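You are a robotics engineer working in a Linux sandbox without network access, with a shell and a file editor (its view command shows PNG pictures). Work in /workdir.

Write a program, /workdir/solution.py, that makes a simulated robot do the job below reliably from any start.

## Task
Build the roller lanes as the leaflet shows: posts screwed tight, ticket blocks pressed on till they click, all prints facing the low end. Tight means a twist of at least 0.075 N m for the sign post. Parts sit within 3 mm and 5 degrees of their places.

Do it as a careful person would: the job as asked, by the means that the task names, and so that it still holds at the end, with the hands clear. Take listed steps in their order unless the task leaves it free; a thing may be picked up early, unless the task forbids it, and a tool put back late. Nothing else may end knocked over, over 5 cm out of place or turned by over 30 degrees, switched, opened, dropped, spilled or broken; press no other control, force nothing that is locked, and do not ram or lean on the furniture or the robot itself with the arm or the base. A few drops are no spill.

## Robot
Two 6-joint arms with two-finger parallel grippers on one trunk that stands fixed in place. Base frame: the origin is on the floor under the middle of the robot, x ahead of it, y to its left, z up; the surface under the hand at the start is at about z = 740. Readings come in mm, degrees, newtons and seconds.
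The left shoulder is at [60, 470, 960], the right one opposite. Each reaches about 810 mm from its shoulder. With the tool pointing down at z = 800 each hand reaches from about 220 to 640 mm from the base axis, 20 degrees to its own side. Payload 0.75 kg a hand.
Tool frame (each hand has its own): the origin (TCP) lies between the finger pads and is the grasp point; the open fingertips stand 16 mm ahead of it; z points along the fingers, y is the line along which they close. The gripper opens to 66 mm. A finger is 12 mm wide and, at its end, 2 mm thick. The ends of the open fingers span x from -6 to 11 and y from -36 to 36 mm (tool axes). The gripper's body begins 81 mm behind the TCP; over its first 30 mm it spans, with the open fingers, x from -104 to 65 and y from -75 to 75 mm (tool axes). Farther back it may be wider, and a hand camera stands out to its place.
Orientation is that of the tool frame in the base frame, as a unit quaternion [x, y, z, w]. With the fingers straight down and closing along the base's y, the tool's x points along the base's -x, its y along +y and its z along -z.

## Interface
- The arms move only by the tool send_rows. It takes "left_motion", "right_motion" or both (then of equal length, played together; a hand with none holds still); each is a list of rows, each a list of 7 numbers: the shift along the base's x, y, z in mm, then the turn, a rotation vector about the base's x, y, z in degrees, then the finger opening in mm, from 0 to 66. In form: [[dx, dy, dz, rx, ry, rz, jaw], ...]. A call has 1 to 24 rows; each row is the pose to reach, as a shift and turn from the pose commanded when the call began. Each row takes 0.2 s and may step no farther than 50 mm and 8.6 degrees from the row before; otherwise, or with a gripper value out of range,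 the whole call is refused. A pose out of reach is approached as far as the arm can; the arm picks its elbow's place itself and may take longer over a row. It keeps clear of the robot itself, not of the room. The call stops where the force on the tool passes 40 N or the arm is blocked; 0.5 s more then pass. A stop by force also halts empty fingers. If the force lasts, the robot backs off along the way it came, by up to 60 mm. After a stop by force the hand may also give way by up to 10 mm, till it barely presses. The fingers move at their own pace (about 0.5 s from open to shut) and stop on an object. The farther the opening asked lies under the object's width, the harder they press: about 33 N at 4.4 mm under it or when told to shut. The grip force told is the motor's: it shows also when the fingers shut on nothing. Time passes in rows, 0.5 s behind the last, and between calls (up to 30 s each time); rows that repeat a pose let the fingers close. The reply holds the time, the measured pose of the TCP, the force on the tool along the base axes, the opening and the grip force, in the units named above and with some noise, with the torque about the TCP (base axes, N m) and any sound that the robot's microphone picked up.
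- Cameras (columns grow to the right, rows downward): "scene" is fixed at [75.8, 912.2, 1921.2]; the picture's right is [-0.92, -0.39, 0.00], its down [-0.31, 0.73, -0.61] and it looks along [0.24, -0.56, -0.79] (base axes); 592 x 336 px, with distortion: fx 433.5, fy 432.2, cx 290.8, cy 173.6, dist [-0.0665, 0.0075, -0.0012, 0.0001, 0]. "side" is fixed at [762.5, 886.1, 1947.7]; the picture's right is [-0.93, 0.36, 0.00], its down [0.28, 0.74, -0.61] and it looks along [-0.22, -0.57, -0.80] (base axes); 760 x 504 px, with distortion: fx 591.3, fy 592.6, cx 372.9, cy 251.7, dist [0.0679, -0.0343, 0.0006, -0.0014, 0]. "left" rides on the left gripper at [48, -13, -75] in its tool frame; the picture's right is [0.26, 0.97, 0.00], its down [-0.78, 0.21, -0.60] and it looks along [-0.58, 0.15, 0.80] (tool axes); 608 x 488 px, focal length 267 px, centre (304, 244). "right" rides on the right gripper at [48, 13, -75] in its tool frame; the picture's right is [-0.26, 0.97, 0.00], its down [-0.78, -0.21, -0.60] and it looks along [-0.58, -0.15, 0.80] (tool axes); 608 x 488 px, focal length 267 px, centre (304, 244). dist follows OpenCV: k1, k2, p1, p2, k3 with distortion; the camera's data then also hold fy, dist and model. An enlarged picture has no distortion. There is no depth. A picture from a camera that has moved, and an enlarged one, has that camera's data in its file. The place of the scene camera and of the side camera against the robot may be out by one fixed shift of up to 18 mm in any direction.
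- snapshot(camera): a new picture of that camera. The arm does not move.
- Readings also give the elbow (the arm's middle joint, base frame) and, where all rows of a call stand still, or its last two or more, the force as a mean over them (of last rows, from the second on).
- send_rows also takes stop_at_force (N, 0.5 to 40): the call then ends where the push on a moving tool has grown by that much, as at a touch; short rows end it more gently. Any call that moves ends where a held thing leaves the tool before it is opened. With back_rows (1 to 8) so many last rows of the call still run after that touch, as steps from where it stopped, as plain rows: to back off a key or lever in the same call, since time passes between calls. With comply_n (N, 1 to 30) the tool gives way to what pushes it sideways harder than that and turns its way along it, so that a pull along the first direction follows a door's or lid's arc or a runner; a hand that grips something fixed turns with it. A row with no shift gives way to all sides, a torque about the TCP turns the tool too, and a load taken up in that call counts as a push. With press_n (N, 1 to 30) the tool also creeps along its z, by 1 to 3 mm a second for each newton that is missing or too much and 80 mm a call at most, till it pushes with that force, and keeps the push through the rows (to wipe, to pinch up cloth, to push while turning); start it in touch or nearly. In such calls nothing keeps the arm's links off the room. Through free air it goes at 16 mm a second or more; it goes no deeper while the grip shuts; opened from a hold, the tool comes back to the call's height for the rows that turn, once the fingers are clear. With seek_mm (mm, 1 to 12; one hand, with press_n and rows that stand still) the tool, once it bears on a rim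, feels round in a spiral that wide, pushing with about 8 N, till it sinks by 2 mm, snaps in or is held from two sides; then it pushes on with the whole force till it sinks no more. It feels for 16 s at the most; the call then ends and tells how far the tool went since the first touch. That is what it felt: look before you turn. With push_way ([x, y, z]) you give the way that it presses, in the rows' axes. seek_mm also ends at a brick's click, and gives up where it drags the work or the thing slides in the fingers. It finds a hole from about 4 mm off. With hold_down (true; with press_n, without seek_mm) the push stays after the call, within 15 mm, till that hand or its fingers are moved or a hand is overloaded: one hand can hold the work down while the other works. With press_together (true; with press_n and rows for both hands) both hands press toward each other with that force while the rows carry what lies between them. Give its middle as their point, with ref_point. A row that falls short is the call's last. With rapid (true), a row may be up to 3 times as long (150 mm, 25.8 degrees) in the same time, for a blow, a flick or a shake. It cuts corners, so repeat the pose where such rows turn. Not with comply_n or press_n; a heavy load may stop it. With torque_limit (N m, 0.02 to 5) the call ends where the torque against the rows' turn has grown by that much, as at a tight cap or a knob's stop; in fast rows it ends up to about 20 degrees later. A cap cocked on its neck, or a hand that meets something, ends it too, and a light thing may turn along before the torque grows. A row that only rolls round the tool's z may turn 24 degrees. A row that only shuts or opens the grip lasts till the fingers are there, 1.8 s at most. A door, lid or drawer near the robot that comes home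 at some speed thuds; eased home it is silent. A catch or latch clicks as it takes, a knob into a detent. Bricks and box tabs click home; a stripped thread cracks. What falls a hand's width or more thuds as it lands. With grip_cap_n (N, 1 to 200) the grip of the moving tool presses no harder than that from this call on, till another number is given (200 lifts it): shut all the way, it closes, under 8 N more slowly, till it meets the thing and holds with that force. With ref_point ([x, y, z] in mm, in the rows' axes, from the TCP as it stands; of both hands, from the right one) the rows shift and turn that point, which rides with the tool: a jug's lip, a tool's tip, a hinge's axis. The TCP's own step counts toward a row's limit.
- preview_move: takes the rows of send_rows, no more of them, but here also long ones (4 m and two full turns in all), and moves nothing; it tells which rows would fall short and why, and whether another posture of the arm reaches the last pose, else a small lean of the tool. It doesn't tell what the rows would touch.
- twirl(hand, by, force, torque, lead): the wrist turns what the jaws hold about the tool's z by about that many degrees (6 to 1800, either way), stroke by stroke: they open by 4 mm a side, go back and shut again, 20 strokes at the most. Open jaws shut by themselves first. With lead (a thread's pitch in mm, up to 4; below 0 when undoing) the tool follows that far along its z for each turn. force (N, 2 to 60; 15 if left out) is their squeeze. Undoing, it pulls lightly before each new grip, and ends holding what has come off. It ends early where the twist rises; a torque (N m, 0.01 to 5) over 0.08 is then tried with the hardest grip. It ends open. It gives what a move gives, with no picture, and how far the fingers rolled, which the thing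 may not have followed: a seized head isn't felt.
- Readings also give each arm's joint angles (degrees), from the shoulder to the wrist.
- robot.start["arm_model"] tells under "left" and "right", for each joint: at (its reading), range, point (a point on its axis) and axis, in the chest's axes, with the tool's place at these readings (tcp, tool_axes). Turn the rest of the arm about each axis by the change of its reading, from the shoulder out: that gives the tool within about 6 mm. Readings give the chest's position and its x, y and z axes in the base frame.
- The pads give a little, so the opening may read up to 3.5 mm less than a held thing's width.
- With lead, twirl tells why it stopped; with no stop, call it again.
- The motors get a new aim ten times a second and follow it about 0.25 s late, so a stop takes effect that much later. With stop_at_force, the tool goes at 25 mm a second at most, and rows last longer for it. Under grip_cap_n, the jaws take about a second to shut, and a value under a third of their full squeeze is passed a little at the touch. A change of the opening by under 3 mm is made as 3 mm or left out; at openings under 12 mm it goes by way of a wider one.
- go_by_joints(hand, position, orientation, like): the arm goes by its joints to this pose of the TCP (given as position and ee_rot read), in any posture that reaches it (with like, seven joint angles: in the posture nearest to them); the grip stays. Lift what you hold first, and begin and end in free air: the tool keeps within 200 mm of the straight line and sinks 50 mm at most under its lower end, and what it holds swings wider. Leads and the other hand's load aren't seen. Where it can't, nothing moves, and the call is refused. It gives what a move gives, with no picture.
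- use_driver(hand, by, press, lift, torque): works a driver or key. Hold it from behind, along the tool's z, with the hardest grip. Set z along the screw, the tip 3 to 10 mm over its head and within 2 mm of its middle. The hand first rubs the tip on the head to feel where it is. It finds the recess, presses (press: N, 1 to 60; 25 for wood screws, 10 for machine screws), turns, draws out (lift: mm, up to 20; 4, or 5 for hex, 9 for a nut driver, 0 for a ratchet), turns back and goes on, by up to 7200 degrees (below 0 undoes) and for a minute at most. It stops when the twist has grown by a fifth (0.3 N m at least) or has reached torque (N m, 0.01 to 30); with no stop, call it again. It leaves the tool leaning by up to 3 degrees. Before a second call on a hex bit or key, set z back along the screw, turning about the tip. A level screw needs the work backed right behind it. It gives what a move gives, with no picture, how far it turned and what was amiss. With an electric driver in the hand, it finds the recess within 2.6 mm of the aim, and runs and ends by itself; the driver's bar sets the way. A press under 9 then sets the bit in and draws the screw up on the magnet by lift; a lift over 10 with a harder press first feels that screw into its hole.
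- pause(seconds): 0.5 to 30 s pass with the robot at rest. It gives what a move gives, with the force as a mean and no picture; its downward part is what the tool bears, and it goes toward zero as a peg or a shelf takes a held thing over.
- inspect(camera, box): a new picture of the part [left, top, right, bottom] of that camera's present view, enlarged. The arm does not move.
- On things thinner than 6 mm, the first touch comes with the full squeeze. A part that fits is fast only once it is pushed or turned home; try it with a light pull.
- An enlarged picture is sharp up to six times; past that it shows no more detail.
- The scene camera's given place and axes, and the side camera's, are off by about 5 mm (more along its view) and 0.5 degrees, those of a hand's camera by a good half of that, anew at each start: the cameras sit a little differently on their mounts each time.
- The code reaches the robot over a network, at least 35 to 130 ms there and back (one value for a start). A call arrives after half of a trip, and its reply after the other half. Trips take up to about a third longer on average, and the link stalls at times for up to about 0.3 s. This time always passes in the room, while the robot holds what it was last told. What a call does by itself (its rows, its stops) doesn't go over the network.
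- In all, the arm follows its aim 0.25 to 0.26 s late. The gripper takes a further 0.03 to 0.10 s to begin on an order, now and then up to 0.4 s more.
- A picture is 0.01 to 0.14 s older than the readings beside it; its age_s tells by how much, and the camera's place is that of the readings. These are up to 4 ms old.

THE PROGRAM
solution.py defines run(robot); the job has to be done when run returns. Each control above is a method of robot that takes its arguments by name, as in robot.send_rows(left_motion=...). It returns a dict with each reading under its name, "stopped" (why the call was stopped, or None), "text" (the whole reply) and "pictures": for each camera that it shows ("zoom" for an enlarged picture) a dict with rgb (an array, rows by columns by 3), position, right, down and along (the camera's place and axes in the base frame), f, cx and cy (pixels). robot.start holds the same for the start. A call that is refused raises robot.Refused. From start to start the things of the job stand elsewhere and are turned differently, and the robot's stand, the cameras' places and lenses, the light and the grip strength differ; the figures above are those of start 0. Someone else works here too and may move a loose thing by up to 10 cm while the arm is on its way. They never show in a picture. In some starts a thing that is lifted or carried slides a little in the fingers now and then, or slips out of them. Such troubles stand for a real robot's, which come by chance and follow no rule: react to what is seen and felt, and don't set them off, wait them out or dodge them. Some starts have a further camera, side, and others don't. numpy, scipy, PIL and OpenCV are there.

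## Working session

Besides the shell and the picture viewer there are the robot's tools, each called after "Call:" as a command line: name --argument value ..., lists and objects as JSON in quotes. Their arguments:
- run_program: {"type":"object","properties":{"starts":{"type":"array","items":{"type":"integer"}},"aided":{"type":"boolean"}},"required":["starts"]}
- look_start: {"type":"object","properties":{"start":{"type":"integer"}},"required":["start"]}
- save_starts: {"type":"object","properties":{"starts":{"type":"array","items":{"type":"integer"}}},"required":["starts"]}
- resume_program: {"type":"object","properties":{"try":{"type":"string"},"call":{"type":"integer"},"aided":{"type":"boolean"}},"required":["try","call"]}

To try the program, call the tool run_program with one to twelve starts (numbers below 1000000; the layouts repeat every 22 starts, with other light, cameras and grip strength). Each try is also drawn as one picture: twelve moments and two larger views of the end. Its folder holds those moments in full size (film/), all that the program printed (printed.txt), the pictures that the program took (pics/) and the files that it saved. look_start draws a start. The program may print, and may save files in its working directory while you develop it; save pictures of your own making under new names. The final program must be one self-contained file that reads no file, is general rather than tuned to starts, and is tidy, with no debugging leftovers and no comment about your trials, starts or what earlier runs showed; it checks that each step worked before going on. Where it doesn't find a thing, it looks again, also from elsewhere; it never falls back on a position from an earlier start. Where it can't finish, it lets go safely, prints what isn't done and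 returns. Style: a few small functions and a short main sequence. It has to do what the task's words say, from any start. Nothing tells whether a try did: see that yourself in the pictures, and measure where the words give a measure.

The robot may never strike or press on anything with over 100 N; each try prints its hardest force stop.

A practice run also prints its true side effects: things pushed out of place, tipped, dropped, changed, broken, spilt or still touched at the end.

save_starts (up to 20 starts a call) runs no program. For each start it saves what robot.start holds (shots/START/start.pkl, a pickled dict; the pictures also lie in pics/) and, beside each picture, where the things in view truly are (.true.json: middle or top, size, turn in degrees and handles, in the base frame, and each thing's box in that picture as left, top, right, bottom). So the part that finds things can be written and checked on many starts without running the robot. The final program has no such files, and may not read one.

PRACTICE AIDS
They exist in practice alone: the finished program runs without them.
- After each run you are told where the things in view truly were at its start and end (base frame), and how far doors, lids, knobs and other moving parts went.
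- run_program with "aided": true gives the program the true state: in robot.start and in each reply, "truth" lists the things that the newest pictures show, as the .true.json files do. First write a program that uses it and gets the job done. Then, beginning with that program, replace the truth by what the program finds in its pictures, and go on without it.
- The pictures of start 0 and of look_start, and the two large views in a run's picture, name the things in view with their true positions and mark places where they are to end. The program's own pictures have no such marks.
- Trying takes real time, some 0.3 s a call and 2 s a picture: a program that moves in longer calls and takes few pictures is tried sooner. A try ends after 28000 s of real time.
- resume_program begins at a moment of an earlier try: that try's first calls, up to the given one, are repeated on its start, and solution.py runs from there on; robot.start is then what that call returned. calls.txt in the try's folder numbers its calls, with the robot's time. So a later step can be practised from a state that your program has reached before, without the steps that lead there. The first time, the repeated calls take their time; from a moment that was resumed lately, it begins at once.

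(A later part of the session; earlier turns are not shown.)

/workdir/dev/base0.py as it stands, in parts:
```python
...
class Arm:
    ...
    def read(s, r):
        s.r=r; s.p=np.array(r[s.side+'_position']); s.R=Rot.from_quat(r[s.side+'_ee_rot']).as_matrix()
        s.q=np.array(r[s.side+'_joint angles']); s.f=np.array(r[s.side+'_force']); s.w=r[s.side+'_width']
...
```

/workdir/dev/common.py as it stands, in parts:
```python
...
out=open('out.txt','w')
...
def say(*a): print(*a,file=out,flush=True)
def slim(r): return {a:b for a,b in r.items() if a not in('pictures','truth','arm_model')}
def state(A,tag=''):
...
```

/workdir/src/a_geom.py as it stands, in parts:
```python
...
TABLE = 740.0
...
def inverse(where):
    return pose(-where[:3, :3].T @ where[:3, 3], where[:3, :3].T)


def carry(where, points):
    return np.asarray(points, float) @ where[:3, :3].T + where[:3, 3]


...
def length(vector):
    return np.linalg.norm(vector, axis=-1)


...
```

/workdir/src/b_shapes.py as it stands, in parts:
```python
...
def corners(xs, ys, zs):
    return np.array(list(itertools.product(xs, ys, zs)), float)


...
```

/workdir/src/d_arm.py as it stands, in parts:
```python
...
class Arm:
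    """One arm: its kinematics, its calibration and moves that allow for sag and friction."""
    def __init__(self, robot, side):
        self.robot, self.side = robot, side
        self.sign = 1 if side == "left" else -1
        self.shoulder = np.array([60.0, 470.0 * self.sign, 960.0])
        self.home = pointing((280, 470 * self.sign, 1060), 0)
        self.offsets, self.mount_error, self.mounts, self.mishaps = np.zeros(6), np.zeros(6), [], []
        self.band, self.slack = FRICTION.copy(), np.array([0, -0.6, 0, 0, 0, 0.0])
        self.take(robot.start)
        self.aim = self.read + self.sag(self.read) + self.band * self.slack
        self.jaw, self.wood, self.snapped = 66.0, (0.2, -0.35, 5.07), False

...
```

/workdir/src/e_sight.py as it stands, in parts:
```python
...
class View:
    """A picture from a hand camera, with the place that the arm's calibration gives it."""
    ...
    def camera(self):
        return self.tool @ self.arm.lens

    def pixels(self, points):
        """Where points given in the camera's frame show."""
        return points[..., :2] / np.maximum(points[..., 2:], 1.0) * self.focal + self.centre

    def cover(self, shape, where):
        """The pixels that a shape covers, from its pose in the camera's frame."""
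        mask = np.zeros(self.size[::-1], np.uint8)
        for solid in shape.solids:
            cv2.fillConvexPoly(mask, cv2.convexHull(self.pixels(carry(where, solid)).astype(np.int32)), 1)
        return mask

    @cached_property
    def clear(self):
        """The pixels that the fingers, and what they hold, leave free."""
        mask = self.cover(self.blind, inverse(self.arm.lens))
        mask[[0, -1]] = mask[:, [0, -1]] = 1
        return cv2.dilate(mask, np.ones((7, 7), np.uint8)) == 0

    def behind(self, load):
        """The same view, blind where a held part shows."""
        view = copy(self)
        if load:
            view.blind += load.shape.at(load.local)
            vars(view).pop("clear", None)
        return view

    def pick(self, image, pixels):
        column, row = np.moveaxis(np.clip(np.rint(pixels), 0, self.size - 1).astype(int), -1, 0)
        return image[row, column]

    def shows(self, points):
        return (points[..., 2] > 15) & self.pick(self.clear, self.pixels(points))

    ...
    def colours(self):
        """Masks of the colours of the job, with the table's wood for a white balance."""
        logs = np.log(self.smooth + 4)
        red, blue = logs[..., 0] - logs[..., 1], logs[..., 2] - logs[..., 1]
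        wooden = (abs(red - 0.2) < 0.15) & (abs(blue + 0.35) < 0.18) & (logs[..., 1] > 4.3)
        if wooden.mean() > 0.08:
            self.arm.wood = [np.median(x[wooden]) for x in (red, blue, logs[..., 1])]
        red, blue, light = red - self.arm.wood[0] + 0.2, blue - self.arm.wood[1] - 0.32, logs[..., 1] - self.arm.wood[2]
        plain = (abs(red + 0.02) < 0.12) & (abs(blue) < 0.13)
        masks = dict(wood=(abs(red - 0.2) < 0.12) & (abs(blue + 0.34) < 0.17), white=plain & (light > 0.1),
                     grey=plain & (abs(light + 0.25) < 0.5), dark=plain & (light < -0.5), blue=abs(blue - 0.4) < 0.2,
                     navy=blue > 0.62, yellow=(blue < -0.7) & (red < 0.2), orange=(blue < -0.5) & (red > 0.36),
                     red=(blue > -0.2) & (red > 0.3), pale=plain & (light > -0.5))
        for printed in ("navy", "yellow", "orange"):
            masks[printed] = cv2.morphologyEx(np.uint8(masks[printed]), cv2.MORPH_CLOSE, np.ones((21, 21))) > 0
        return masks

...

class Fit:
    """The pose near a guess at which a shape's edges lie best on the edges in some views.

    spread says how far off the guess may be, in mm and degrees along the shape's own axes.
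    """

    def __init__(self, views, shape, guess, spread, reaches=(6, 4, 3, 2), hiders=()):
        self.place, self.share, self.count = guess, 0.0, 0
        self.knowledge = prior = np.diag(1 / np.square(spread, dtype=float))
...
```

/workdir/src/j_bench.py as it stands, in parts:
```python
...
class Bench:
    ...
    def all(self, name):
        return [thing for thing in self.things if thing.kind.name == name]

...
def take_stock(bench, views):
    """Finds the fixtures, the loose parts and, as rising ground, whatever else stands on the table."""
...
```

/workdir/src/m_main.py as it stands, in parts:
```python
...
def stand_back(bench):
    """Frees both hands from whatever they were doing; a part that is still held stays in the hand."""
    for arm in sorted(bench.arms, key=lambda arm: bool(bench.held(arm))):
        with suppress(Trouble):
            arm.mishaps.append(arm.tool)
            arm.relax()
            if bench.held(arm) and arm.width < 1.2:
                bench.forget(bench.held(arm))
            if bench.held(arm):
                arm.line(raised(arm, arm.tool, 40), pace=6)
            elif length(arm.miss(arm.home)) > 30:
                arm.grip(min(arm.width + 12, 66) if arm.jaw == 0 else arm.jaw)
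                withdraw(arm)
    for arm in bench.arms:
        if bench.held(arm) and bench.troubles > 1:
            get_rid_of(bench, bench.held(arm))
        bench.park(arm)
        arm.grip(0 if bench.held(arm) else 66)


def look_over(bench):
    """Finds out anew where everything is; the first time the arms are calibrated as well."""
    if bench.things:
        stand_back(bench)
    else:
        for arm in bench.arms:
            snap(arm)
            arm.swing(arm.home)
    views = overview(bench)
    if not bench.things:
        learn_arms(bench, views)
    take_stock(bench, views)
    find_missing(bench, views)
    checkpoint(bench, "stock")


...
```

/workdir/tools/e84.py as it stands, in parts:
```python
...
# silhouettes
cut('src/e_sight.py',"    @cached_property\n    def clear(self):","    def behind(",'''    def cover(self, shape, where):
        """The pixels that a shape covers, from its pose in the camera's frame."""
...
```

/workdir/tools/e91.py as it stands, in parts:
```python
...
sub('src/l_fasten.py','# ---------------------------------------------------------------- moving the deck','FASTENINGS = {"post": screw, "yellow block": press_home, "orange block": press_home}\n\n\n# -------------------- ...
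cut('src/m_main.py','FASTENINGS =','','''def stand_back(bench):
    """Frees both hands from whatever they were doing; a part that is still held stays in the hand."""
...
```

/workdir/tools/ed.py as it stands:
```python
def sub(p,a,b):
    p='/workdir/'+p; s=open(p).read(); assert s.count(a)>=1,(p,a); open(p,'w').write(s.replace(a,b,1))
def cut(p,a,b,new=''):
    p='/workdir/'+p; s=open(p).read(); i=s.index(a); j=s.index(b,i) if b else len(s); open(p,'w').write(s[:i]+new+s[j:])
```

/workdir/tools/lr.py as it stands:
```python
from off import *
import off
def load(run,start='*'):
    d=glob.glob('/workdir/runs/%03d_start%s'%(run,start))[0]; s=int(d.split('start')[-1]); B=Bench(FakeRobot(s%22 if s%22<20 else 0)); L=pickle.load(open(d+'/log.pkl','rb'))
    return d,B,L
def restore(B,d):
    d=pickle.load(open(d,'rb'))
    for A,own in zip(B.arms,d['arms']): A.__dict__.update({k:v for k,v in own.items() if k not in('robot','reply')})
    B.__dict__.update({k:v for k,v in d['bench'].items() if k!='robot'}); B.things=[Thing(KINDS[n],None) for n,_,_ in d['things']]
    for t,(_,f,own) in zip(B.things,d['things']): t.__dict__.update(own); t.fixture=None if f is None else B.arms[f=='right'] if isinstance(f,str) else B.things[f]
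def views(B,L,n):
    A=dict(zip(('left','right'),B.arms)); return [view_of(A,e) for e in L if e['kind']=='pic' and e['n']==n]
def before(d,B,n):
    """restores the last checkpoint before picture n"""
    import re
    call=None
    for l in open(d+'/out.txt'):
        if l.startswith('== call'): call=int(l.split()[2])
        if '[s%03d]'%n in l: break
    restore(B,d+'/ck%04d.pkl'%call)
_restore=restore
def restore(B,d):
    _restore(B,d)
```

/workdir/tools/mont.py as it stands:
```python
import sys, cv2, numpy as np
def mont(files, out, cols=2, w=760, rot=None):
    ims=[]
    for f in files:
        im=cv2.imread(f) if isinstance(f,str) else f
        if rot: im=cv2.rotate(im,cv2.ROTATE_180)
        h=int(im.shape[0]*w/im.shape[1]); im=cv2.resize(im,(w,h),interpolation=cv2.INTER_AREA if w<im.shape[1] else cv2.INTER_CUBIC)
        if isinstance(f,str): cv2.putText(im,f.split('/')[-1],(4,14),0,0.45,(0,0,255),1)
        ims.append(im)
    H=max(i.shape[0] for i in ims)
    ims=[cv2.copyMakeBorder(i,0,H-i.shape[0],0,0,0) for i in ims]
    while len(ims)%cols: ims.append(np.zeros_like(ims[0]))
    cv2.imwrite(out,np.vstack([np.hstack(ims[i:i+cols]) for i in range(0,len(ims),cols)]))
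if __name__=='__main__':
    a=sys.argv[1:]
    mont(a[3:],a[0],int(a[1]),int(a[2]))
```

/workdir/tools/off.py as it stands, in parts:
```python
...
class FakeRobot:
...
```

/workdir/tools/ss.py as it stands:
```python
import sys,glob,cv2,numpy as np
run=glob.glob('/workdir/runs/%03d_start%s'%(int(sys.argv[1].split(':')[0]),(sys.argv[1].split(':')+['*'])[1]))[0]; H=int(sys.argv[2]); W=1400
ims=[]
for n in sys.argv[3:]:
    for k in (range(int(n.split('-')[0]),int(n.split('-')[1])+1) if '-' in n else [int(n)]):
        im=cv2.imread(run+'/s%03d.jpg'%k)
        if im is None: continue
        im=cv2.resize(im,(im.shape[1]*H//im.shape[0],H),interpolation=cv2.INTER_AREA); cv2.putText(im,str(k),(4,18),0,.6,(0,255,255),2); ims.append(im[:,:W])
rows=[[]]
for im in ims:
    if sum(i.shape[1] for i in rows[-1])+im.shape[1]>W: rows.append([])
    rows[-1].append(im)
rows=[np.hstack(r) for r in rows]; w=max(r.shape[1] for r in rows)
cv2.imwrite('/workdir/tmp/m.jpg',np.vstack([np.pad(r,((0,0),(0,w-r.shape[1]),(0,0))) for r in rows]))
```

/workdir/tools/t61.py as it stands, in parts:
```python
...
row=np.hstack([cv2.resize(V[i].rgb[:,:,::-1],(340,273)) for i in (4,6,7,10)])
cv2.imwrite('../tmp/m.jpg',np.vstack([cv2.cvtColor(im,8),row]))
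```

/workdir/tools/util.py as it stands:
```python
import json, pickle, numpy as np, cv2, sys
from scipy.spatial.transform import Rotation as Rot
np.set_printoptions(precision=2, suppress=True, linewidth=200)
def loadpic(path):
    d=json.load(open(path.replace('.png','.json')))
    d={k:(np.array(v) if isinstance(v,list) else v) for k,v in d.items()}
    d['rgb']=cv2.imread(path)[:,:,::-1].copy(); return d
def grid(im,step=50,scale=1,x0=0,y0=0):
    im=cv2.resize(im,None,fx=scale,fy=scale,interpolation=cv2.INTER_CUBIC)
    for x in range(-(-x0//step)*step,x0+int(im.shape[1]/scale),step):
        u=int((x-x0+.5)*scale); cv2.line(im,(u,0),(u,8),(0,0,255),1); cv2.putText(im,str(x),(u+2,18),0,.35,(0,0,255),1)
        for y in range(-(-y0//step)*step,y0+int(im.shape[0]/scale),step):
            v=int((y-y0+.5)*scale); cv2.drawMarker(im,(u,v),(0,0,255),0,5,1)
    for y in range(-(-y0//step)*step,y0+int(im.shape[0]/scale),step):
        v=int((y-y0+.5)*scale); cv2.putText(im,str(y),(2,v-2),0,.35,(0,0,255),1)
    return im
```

Call:
save_starts --starts '[66,67,68,69,70,71,72,73,74,75,76,77,78,79,80,81,82,83,84,85]'

```text
shots/66: start.pkl, pics/000_scene.true.json, pics/000_right.true.json, pics/000_left.true.json, pics/000_side.true.json
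shots/67: start.pkl, pics/000_scene.true.json, pics/000_right.true.json, pics/000_left.true.json, pics/000_side.true.json
shots/68: start.pkl, pics/000_scene.true.json, pics/000_right.true.json, pics/000_left.true.json, pics/000_side.true.json
shots/69: start.pkl, pics/000_scene.true.json, pics/000_right.true.json, pics/000_left.true.json, pics/000_side.true.json
shots/70: start.pkl, pics/000_scene.true.json, pics/000_right.true.json, pics/000_left.true.json, pics/000_side.true.json
shots/71: start.pkl, pics/000_scene.true.json, pics/000_right.true.json, pics/000_left.true.json, pics/000_side.true.json
shots/72: start.pkl, pics/000_scene.true.json, pics/000_right.true.json, pics/000_left.true.json, pics/000_side.true.json
shots/73: start.pkl, pics/000_scene.true.json, pics/000_right.true.json, pics/000_left.true.json, pics/000_side.true.json
shots/74: start.pkl, pics/000_scene.true.json, pics/000_right.true.json, pics/000_left.true.json, pics/000_side.true.json
shots/75: start.pkl, pics/000_scene.true.json, pics/000_right.true.json, pics/000_left.true.json, pics/000_side.true.json
shots/76: start.pkl, pics/000_scene.true.json, pics/000_right.true.json, pics/000_left.true.json, pics/000_side.true.json
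shots/77: start.pkl, pics/000_scene.true.json, pics/000_right.true.json, pics/000_left.true.json, pics/000_side.true.json
shots/78: start.pkl, pics/000_scene.true.json, pics/000_right.true.json, pics/000_left.true.json, pics/000_side.true.json
shots/79: start.pkl, pics/000_scene.true.json, pics/000_right.true.json, pics/000_left.true.json, pics/000_side.true.json
shots/80: start.pkl, pics/000_scene.true.json, pics/000_right.true.json, pics/000_left.true.json, pics/000_side.true.json
shots/81: start.pkl, pics/000_scene.true.json, pics/000_right.true.json, pics/000_left.true.json, pics/000_side.true.json
shots/82: start.pkl, pics/000_scene.true.json, pics/000_right.true.json, pics/000_left.true.json, pics/000_side.true.json
shots/83: start.pkl, pics/000_scene.true.json, pics/000_right.true.json, pics/000_left.true.json, pics/000_side.true.json
shots/84: start.pkl, pics/000_scene.true.json, pics/000_right.true.json, pics/000_left.true.json, pics/000_side.true.json
shots/85: start.pkl, pics/000_scene.true.json, pics/000_right.true.json, pics/000_left.true.json, pics/000_side.true.json
```

```bash
cd /workdir/tools && cat > t62.py <<'EOF'
from off import *
R=[]
for s in sorted(int(x.split('/')[-1]) for x in glob.glob('/workdir/shots/*')):
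    r=FakeRobot(s)
    for side in ('left','right'):
        a=Arm(r,side); v=View(a,r.start['pictures'][side]); seen=carry(inverse(v.camera),corners(range(300,800,8),range(-700,700,8),[TABLE])); seen=seen[v.shows(seen)]
        c=v.pick(v.smooth,v.pixels(seen)); l=np.log(c+4); t=np.c_[l[:,0]-l[:,1],l[:,2]-l[:,1],l[:,1]]; w=t[:,0]-t[:,1]; lo,hi=np.percentile(w,[75,90]); k=(w>lo)&(w<hi)
        g=v.rgb.astype(np.float32).mean(2); noise=np.median(abs(g-cv2.medianBlur(g,3))[v.clear]+0)*1; grad=length(v.slopes)
        hp=np.std((g-cv2.GaussianBlur(g,(0,0),1.0))[tuple(np.rint(v.pixels(seen[k])).astype(int).T[::-1])].clip(-12,12))
        sharp=np.percentile(abs(cv2.Laplacian(cv2.GaussianBlur(g,(0,0),.5),-1)),99.7)/np.median(c[k])
        R.append((s,side=='right',*np.median(t[k],0),np.median(c[k][:,0]),hp,sharp,len(seen)))
R=np.array(R); pickle.dump(R,open('../tmp/cams.pkl','wb'))
for i,n in enumerate('red blue light R grain sharp'.split(),2):
    o=np.argsort(R[:,i]); print(n,np.percentile(R[:,i],[0,5,25,50,75,95,100]),[(int(R[j,0]),'LR'[int(R[j,1])]) for j in (*o[:3],*o[-3:])])
pick=[]
for i in (2,3,4,6,7):
    o=np.argsort(R[:,i]); pick+= [o[0],o[-1]]
ims=[cv2.putText(cv2.resize(FakeRobot(int(R[j,0])).start['pictures'][('left','right')[int(R[j,1])]]['rgb'][:,:,::-1],(304,244)),'%d'%R[j,0],(5,235),0,.7,(0,0,255),2) for j in pick]
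cv2.imwrite('../tmp/m.jpg',np.vstack([np.hstack(ims[0::2]),np.hstack(ims[1::2])]))
EOF
python3 t62.py
```

```text
red [0.09 0.15 0.18 0.2  0.23 0.26 0.31] [(11, 'R'), (12, 'R'), (58, 'R'), (3, 'R'), (74, 'L'), (60, 'R')]
blue [-0.47 -0.41 -0.37 -0.36 -0.33 -0.28 -0.21] [(60, 'R'), (79, 'L'), (74, 'L'), (11, 'L'), (50, 'L'), (11, 'R')]
light [4.81 4.92 5.02 5.11 5.18 5.28 5.41] [(84, 'L'), (4, 'L'), (76, 'L'), (58, 'R'), (66, 'R'), (63, 'R')]
R [148.78 162.54 182.61 198.8  214.1  230.97 253.94] [(84, 'L'), (4, 'L'), (7, 'L'), (78, 'R'), (66, 'R'), (63, 'R')]
grain [1.   1.54 2.33 2.98 3.53 4.23 4.73] [(19, 'R'), (1, 'R'), (73, 'R'), (46, 'L'), (19, 'L'), (16, 'L')]
sharp [0.18 0.27 0.39 0.58 0.71 1.08 1.24] [(73, 'R'), (19, 'R'), (82, 'R'), (16, 'L'), (48, 'L'), (11, 'L')]
```

View /workdir/tmp/m.jpg

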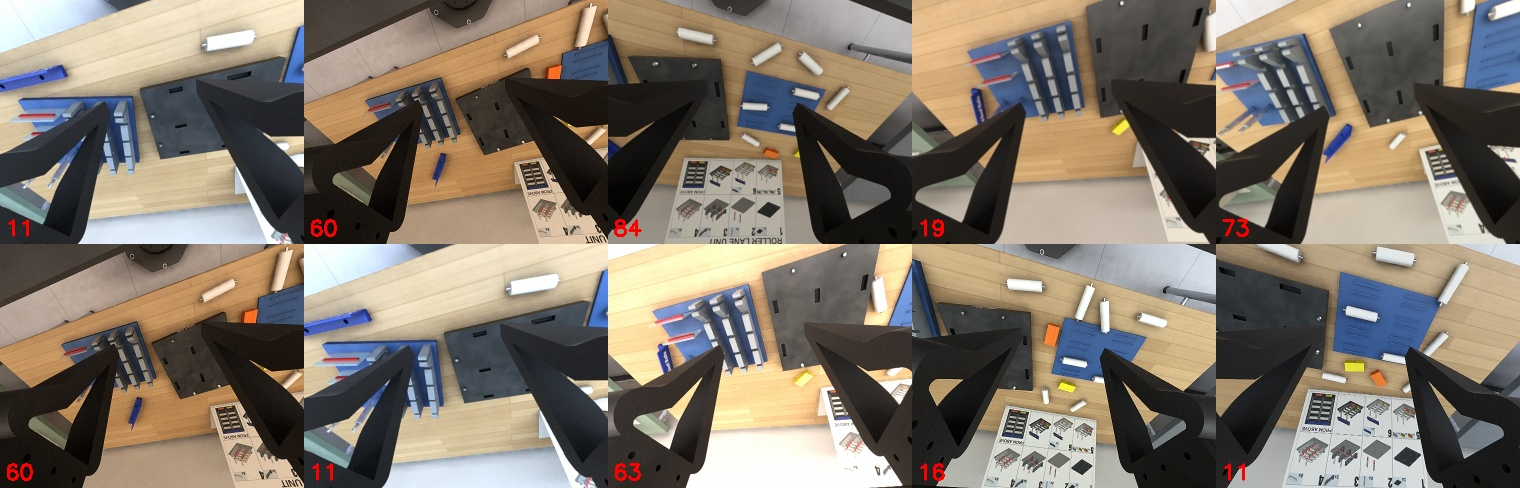

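```bash
cd /workdir/tools && cat > e93.py <<'EOF'
from ed import *
cut('src/e_sight.py','    @cached_property\n    def colours','        masks = dict(','''    @cached_property
    def tints(self):
        """Red and blue against green, and the green itself, as logarithms."""
        return np.log(self.smooth + 4) @ np.float32([[1, 0, 0], [-1, -1, 1], [0, 1, 0]])

    @cached_property
    def colours(self):
        """Masks of the colours of the job, with the table's wood for a white balance."""
        wooden = (abs(self.tints - self.arm.wood) < (0.12, 0.15, 0.7)).all(2)
        wood = np.median(self.tints[wooden], 0) if wooden.mean() > 0.08 else self.arm.wood
        red, blue, light = np.moveaxis(self.tints - wood + (0.2, -0.32, 0), 2, 0)
        plain = (abs(red + 0.02) < 0.12) & (abs(blue) < 0.13) | (self.smooth.min(2) > 240)
''')
sub('src/e_sight.py','class Fit:','''def balance(arm, views):
    """Takes the warmest of the large areas on the table to be wood, for the white balance of an arm's camera."""
    spots = corners(range(300, 800, 8), range(-700, 700, 8), [TABLE])
    seen = [(view, carry(inverse(view.camera), spots)) for view in views if view.arm is arm]
    tints = np.vstack([view.pick(view.tints, view.pixels(points[view.shows(points)])) for view, points in seen])
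    tenths = np.array_split(tints[np.argsort(tints[:, 0] - tints[:, 1])], 10)
    arm.wood = np.median(tenths[7], 0)


class Fit:''')
sub('src/d_arm.py','66.0, (0.2, -0.35, 5.07), False','66.0, None, False')
sub('src/m_main.py','''    if not bench.things:
        learn_arms''','''    for arm in bench.arms:
        balance(arm, views)
    if not bench.things:
        learn_arms''')
EOF
python3 e93.py; cat > t63.py <<'EOF'
"""redo first stock offline"""
from lr import *
import off
run=int(sys.argv[1]); S=[]
off.say=lambda *a:S.append('%s %s'%(a[1][:3],a[2]))
for start in sys.argv[2:]:
    d,B,L=load(run,start); restore(B,(sorted(glob.glob(d+'/ck*.pkl')) or sorted(glob.glob(d+'/tr*.pkl')))[0]); V=views(B,L,1)[2:14]; B.things=[]; B.lost={}; S.clear()
    for a in B.arms: balance(a,V)
    try: take_stock(B,V)
    except Trouble as e: print(e)
    print(start,len(B.things),B.arms[0].wood,*S,flush=True)
EOF
export OMP_NUM_THREADS=1; (python3 t63.py 33 35 22 23 28 > ../tmp/a.txt 2>&1 & python3 t63.py 33 30 32 36 38 > ../tmp/b.txt 2>&1; wait); cat ../tmp/a.txt ../tmp/b.txt; sed -n 322,363p ../runs/033_start23/out.txt | cut -c1-210
```

```text
35 21 [ 0.01 -0.24  5.13] dec [1.09] mat [1.11] hol [1.03] yel [1.21] ora [1.16] hea [1.02] rol [1.04 1.06 1.01 1.02 0.99 1.03 1.03 1.  ]
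22 21 [ 0.13 -0.29  5.16] dec [1.1] mat [1.14] hol [1.02] yel [1.2] ora [1.12] hea [1.02] rol [0.98 1.05 1.   1.02 0.94 0.99 1.03 0.99]
23 21 [ 0.19 -0.33  4.99] dec [1.11] mat [1.08] hol [0.99] yel [1.17] ora [1.23] hea [0.92] rol [1.08 1.05 1.04 1.04 1.08 1.04 0.97 1.02]
28 21 [ 0.18 -0.3   5.13] dec [1.1] mat [1.14] hol [1.06] yel [1.1] ora [1.24] hea [1.05] rol [1.04 1.05 1.08 1.03 1.06 1.04 1.01 1.01]
30 21 [ 0.18 -0.29  5.05] dec [1.11] mat [1.08] hol [1.03] yel [1.06] ora [1.18] hea [1.03] rol [1.07 1.07 0.99 1.03 1.03 0.97 1.04 1.02]
32 21 [ 0.19 -0.35  5.07] dec [1.12] mat [1.1] hol [1.05] yel [1.02] ora [1.08] hea [1.11] rol [1.   1.   1.01 1.04 0.99 0.98 1.01 1.01]
36 21 [ 0.19 -0.36  5.13] dec [1.07] mat [1.07] hol [1.04] yel [1.08] ora [1.05] hea [0.98] rol [0.98 1.   1.01 1.03 1.05 1.01 1.08 0.99]
38 21 [ 0.18 -0.36  5.2 ] dec [1.07] mat [1.11] hol [1.] yel [1.09] ora [1.04] hea [0.92] rol [1.   0.98 0.99 0.96 0.99 1.05 0.96 1.02]
  over [-0.73  1.22 -0.22] [0.19 0.15 0.08]
    stage 19.9 [-0.14  0.32 -1.43] [-2.3  4.1  2. ]
    stage 12.2 [-0.29  1.14 -4.16] [ 2.  -1.9  2.6]
    stage 4.6 [ 0.01  0.95 -3.56] [ 3.  -5.6  3.6]
    stage -3.0 [ -0.74   2.91 -11.55] [-4.2  6.2  7.8]
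  lowered [-0.74  2.91 -8.55] F [-4.2  6.2  7.8] M [0.35, 0.06, 0.03] w 20.3 30.4  
  fixture deck 1 0.78 603 [ 0.61 -0.11  1.44  0.28  0.11 -0.17] [0.05 0.05 0.11 0.07 0.07 0.03]
    [s063]
  seat roller 0.83 70 [-1.23  1.26  5.92 -0.24  1.56 -0.92] [0.19 0.16 0.65 1.98 1.55 0.41]
    [s064]
TROUBLE the roller doesn't sit well [('build', 1999), ('install', 1709), ('insert', 1579), ('check_seat', 1592)]
    [s065]
    [s066]
  CENSUS 16 [('roller', [429.0, -84.0, 772.0], 'deck', [66.0, -7.0, 11.0], -164.0, 168, 57), ('roller', [432.0, -103.0, 791.0], 'deck', [47.0, -9.0, 30.0], -89.0, 17, 52)]
  locate deck [0.95]
  locate mat [1.1]
  locate holder [1.13]
  locate yellow block [1.19]
  locate orange block [1.19]
  locate header [0.85]
  locate roller [1.11 1.03 1.08 0.74]
  hunt roller 7.64 [ 433.53 -109.55  793.9 ]
  hunt roller 4.78 [437.   -97.63 800.81]
  stray roller [('0.85', [434.0, -100.0, 792.0]), ('0.31', [396.0, -196.0, 780.0]), ('0.37', [390.0, -105.0, 788.0]), ('0.36', [339.0, -199.0, 802.0]), ('0.29', [331.0, -106.0, 795.0]), ('0.48', [432.0, -101.0,
    [s067]
  CENSUS 16 [('roller', [429.0, -84.0, 772.0], 'deck', [65.0, -6.0, 11.0], -164.0, 168, 26)]
== call 729 clock 1310.7 real 1152 stock
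  CENSUS 16 [('roller', [429.0, -84.0, 772.0], 'deck', [65.0, -6.0, 11.0], -164.0, 168, 26)]
== call 731 clock 1311.9 real 1153 deck
plan roller [434.28 -99.9  791.98] 0.4 right [0 0] [ -2.5   0.    9.5 180.    0.    0. ]
  part roller 0.81 84 [-0.57  0.03  1.3  -0.28 -1.11  0.02] [0.14 0.1  0.6  1.48 0.73 0.28]
    [s068]
  at grip [-0.64 -0.13 -0.46]
  shut F [-2.5 -2.7  3.4] M [-0.28, 0.1, 0.04] w 20.5 29.9  
  lifted F [-0.3  0.3 -5.6] M [0.14, -0.15, -0.06] w 20.5 30.2  
insert right 0.2
  held roller 0.88 92 [ 0.52  0.52  0.97 -0.18  0.1   0.42] [0.06 0.15 0.23 0.77 0.28 0.14]
    [s069]
  over [-0.44  0.43 -0.96] [-0.12  0.14  0.1 ]
    stage 2.5 [ 0.24 -0.48  0.22] [-0.3 -0.1  2.3]
    stage -3.0 [-0.51 -0.08 -4.04] [-4.1  0.8  8.3]
  lowered [-0.51 -0.08 -1.04] F [-4.1  0.8  8.3] M [0.2, 0.24, 0.02] w 20.5 30.1  
```

```bash
cd /workdir/tools && sed -n 184,203p ../runs/033_start23/out.txt | cut -c1-190; python3 ss.py 33:23 400 64 65 66 67
```

```text
DROP roller [ 464.49 -140.68  867.84] deck [  8.77 -42.16 106.84]
TROUBLE dropped for practice [('build', 1999), ('install', 1709), ('insert', 1565), ('go', 1243), ('travel', 1174), ('swing', 2140)]
    [s035]
    [s036]
  CENSUS 16 [('roller', [435.0, -85.0, 772.0], 'deck', [65.0, -14.0, 11.0], -163.0, 180, 102)]
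  locate deck [0.97]
  locate mat [1.07]
  locate holder [1.13]
  locate yellow block [1.17]
  locate orange block [1.21]
  locate header [0.87]
  locate roller [1.04 1.08 1.05 1.06 1.01 0.98 0.94 0.76 0.85]
  CENSUS 16 [('roller', [435.0, -85.0, 772.0], 'deck', [65.0, -13.0, 11.0], -163.0, 180, 103)]
== call 474 clock 854.1 real 748 stock
spot 1.0672062790494716 -0.9327937209505284 [ 423.94 -150.07  761.      0.      0.     91.45] [ 423.94 -150.07  761.      0.      0.     91.45]
plan roller [584.72 126.42 750.13] 1.9 left [0 0] [ -5.6    0.     8.07 177.27   0.    31.26]
  part roller 0.86 87 [ 2.06  2.16 -0.51  0.11  0.54  0.31] [0.14 0.07 0.37 1.47 1.01 0.18]
    [s037]
  at grip [ 0.57  0.29 -0.45]
  shut F [-7.7  4.9  1.3] M [-0.06, 0.06, -0.05] w 20.3 29.3  
```

View /workdir/tmp/m.jpg

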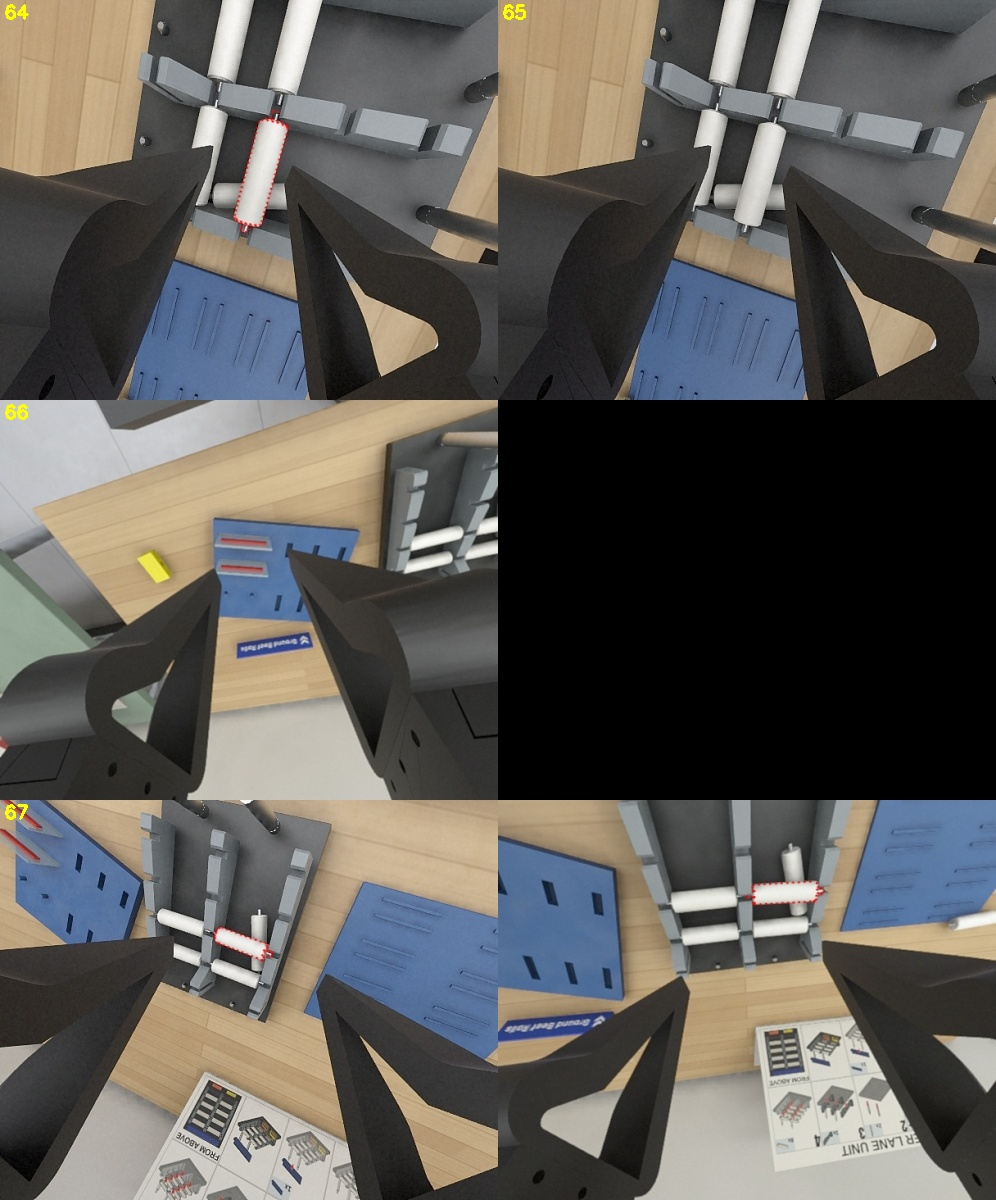

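```bash
cd /workdir/tools && grep -v CENSUS ../runs/033_start30/out.txt | sed -n '61,75p;148,163p' | cut -c1-170; python3 - <<'EOF'
import re
for s,pat in ((30,'missed the post'),(28,'stop lay badly'),(36,'held thing left')):
    t=open('/workdir/runs/033_start%d/out.txt'%s).read(); i=t.index('TROUBLE',t.index(pat)-400 if s!=36 else t.index(pat)-100); print(s,re.findall(r'\[s(\d+)\]',t[:i])[-4:])
EOF
```

```text
  locate deck [1.09]
  locate mat [1.08]
  locate holder [1.04]
  locate yellow block [1.14]
  locate orange block [1.14]
  locate header [1.05]
  locate roller [1.08 1.07 1.02 1.03 1.02 1.   1.06 1.07]
  locate post [0.59 0.63 0.69 0.63]
== call 184 clock 304.0 real 315 stock
spot 1.2971908192634825 -0.7028091807365175 [415.71 -61.68 761.     0.     0.   -86.77] [415.71 -61.68 761.     0.     0.   -86.77]
plan roller [524.1  479.58 751.07] 0.4 left [0 0] [  2.5   0.    9.5   0.  180.    0. ]
  part roller 0.87 96 [-1.07  1.23  1.43 -0.17 -0.1  -0.13] [0.1  0.08 0.45 1.47 0.65 0.17]
    [s010]
  at grip [ 1.21  1.51 -0.44]
  at grip again [3.71 1.57 3.56]
    [s024]
  AUDIT deck [ 1.79 -6.45  0.    0.    0.   -0.01] [('sign post', [49.0, 126.0, 60.0], -16.0, 0)]
== call 345 clock 623.6 real 580 post
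plan post [623.07 705.22 748.17] 7.3 left [-15   0] [  0.     6.    41.5   69.28 -69.28  69.28]
  part post 0.44 37 [ 3.22 -0.56  0.12  0.04  0.    0.2 ] [0.15 0.73 1.53 1.41 1.5  0.25]
    [s025]
  at grip [ 1.45  0.27 -1.78]
  at grip again [ 0.8  -0.18 -1.41]
  shut F [-20.2  -9.4  12.1] M [-0.12, 0.2, -0.13] w 0.0 26.1  
TROUBLE the fingers missed the post [('build', 1999), ('install', 1707), ('pick', 2131), ('pick', 1507), ('close_on', 1489)]
    [s026]
    [s027]
  locate deck [1.09]
  locate mat [1.1]
  locate holder [1.03]
  locate yellow block [1.07]
30 ['022', '023', '024', '025']
28 ['115', '116', '117', '118']
36 ['090', '091', '092', '093']
```

```bash
cd /workdir/tools && cat > t64.py <<'EOF'
from lr import *
def crop(run,s,n,idx,P,half=130,k=1.5):
    d,B,L=load(run,s); before(d,B,n); V=views(B,L,n); out=[]
    V=sorted([v for v in V if v.shows(carry(inverse(v.camera),[P]))[0]],key=lambda v:length(v.camera[:3,3]-P))
    for v in [V[i] for i in idx if i<len(V)]:
        c=v.pixels(carry(inverse(v.camera),P)); out.append(cv2.resize(cv2.getRectSubPix(np.ascontiguousarray(v.rgb[:,:,::-1]),(2*half,2*half),tuple(map(float,c))),None,fx=k,fy=k))
    return out
if __name__=='__main__':
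    A=crop(33,30,10,(0,2),np.array([566,-295,750.]))+crop(33,28,118,(0,3),np.array([368,-75,790.]),65,3)
    Bb=crop(33,36,92,(0,2),np.array([368,34,771.]),65,3)+crop(33,32,45,(0,2),np.array([462,-15,820.]))
    cv2.imwrite('../tmp/m.jpg',np.vstack([np.hstack(A),np.hstack(Bb)]))
EOF
for s in 28 36 32; do grep -A1 "  stray" ../runs/033_start$s/out.txt | grep -o "\[s[0-9]*\]" | tr '\n' ' '; echo; done; grep -v CENSUS ../runs/033_start28/out.txt | awk '/DROP stop/{f=1} f' | sed -n '14,36p' | cut -c1-170;  grep -v CENSUS ../runs/033_start36/out.txt | awk '/DROP yellow/{f=1} f' | sed -n '15,26p' | cut -c1-170
```

```text
[s029] [s114] [s121] [s129] [s132] 
[s024] [s039] [s050] [s091] [s096] 
[s040] [s048] [s051] 
== call 1313 clock 2251.8 real 1909 stock
== call 1315 clock 2252.9 real 1910 deck
plan stop [366.76 -79.81 800.38] 4.6 right [0 0] [  -1.25    0.     49.33 -179.32    0.     15.69]
  part stop 0.87 155 [ 0.41 -0.65  0.58 -0.58 -0.46 -0.22] [0.49 0.13 0.95 0.16 0.66 0.15]
    [s115]
  at grip [0.24 0.5  1.07]
  shut F [-2.8 -4.5  3.4] M [0.09, -0.05, -0.03] w 7.7 33.4  
  lifted F [-0.6 -0.2 -6.1] M [0.21, -0.13, -0.05] w 7.7 33.2  
hand over inf 2.4086247768801723 [ 350.    -15.    985.   -143.12   25.24    7.96] [ -27.5    14.     30.     -0.    127.28 -127.28]
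  held stop 0.60 52 [ 0.17 -0.01  4.86  0.85  0.44 -0.14] [0.1  0.25 1.68 0.23 0.32 0.34]
    [s116]
  part stop 0.86 124 [-0.73 -0.92  1.96 -0.58  0.12  0.89] [0.16 0.36 0.26 0.67 0.24 0.34]
    [s117]
  at grip [-0.48  0.67 -0.6 ]
  shut F [-6.8  7.4 -0.1] M [-0.01, -0.05, -0.11] w 58.9 32.8  
  has it F [-6.8  7.4 -0.1] M [-0.01, -0.05, -0.11] w 58.9 32.8  
insert left 0.2
  held stop 0.80 156 [-0.57  0.21  0.51  0.   -0.01  0.05] [0.13 0.13 0.4  0.32 0.28 0.12]
    [s118]
  over [-0.14 -0.36 -0.53] [ 0.23 -0.07 -0.29]
    stage 2.5 [-0.3  -0.15 -0.43] [1.9 0.9 2.2]
    stage -3.0 [-0.53  0.06 -4.52] [-1.6  0.1 10. ]
  lowered [-0.53  0.06 -1.52] F [-1.6  0.1 10. ] M [0.06, 0.27, 0.05] w 58.9 32.8  
    [s091]
== call 1063 clock 1840.5 real 1600 stock
== call 1065 clock 1841.6 real 1601 deck
  part yellow block 0.76 188 [-1.78 -3.61  2.95 -1.86 -0.79  0.26] [0.13 0.3  0.28 0.15 0.48 0.5 ]
    [s092]
  marks [ 1.89  0.03 -1.89 -0.03]
plan yellow block [370.    37.55 774.39] 9.1 left [ 45 -32] [ 25.41   8.19  16.    89.   -15.69 -15.69]
  part yellow block 0.82 88 [ 2.55  4.49 -3.06  0.67 -0.25 -0.09] [0.58 0.14 0.49 0.52 0.38 0.27]
    [s093]
  at grip [ 0.16  0.63 -0.01]
    <1075> stopped in row 2 (left hand): the held thing left the tool; the commanded pose is now the measured one
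TROUBLE the left arm was stopped: stopped in row 2 (left hand): the held thing left the tool; the commanded pose is now the measured one [('build', 1999), ('install', 170
```

```bash
cd /workdir/tools && sed -i 's/crop(33,28,118/crop(33,28,114/; s/crop(33,36,92/crop(33,36,91/; s/crop(33,32,45/crop(33,32,40/' t64.py && python3 t64.py
```

```text
(no output)
```

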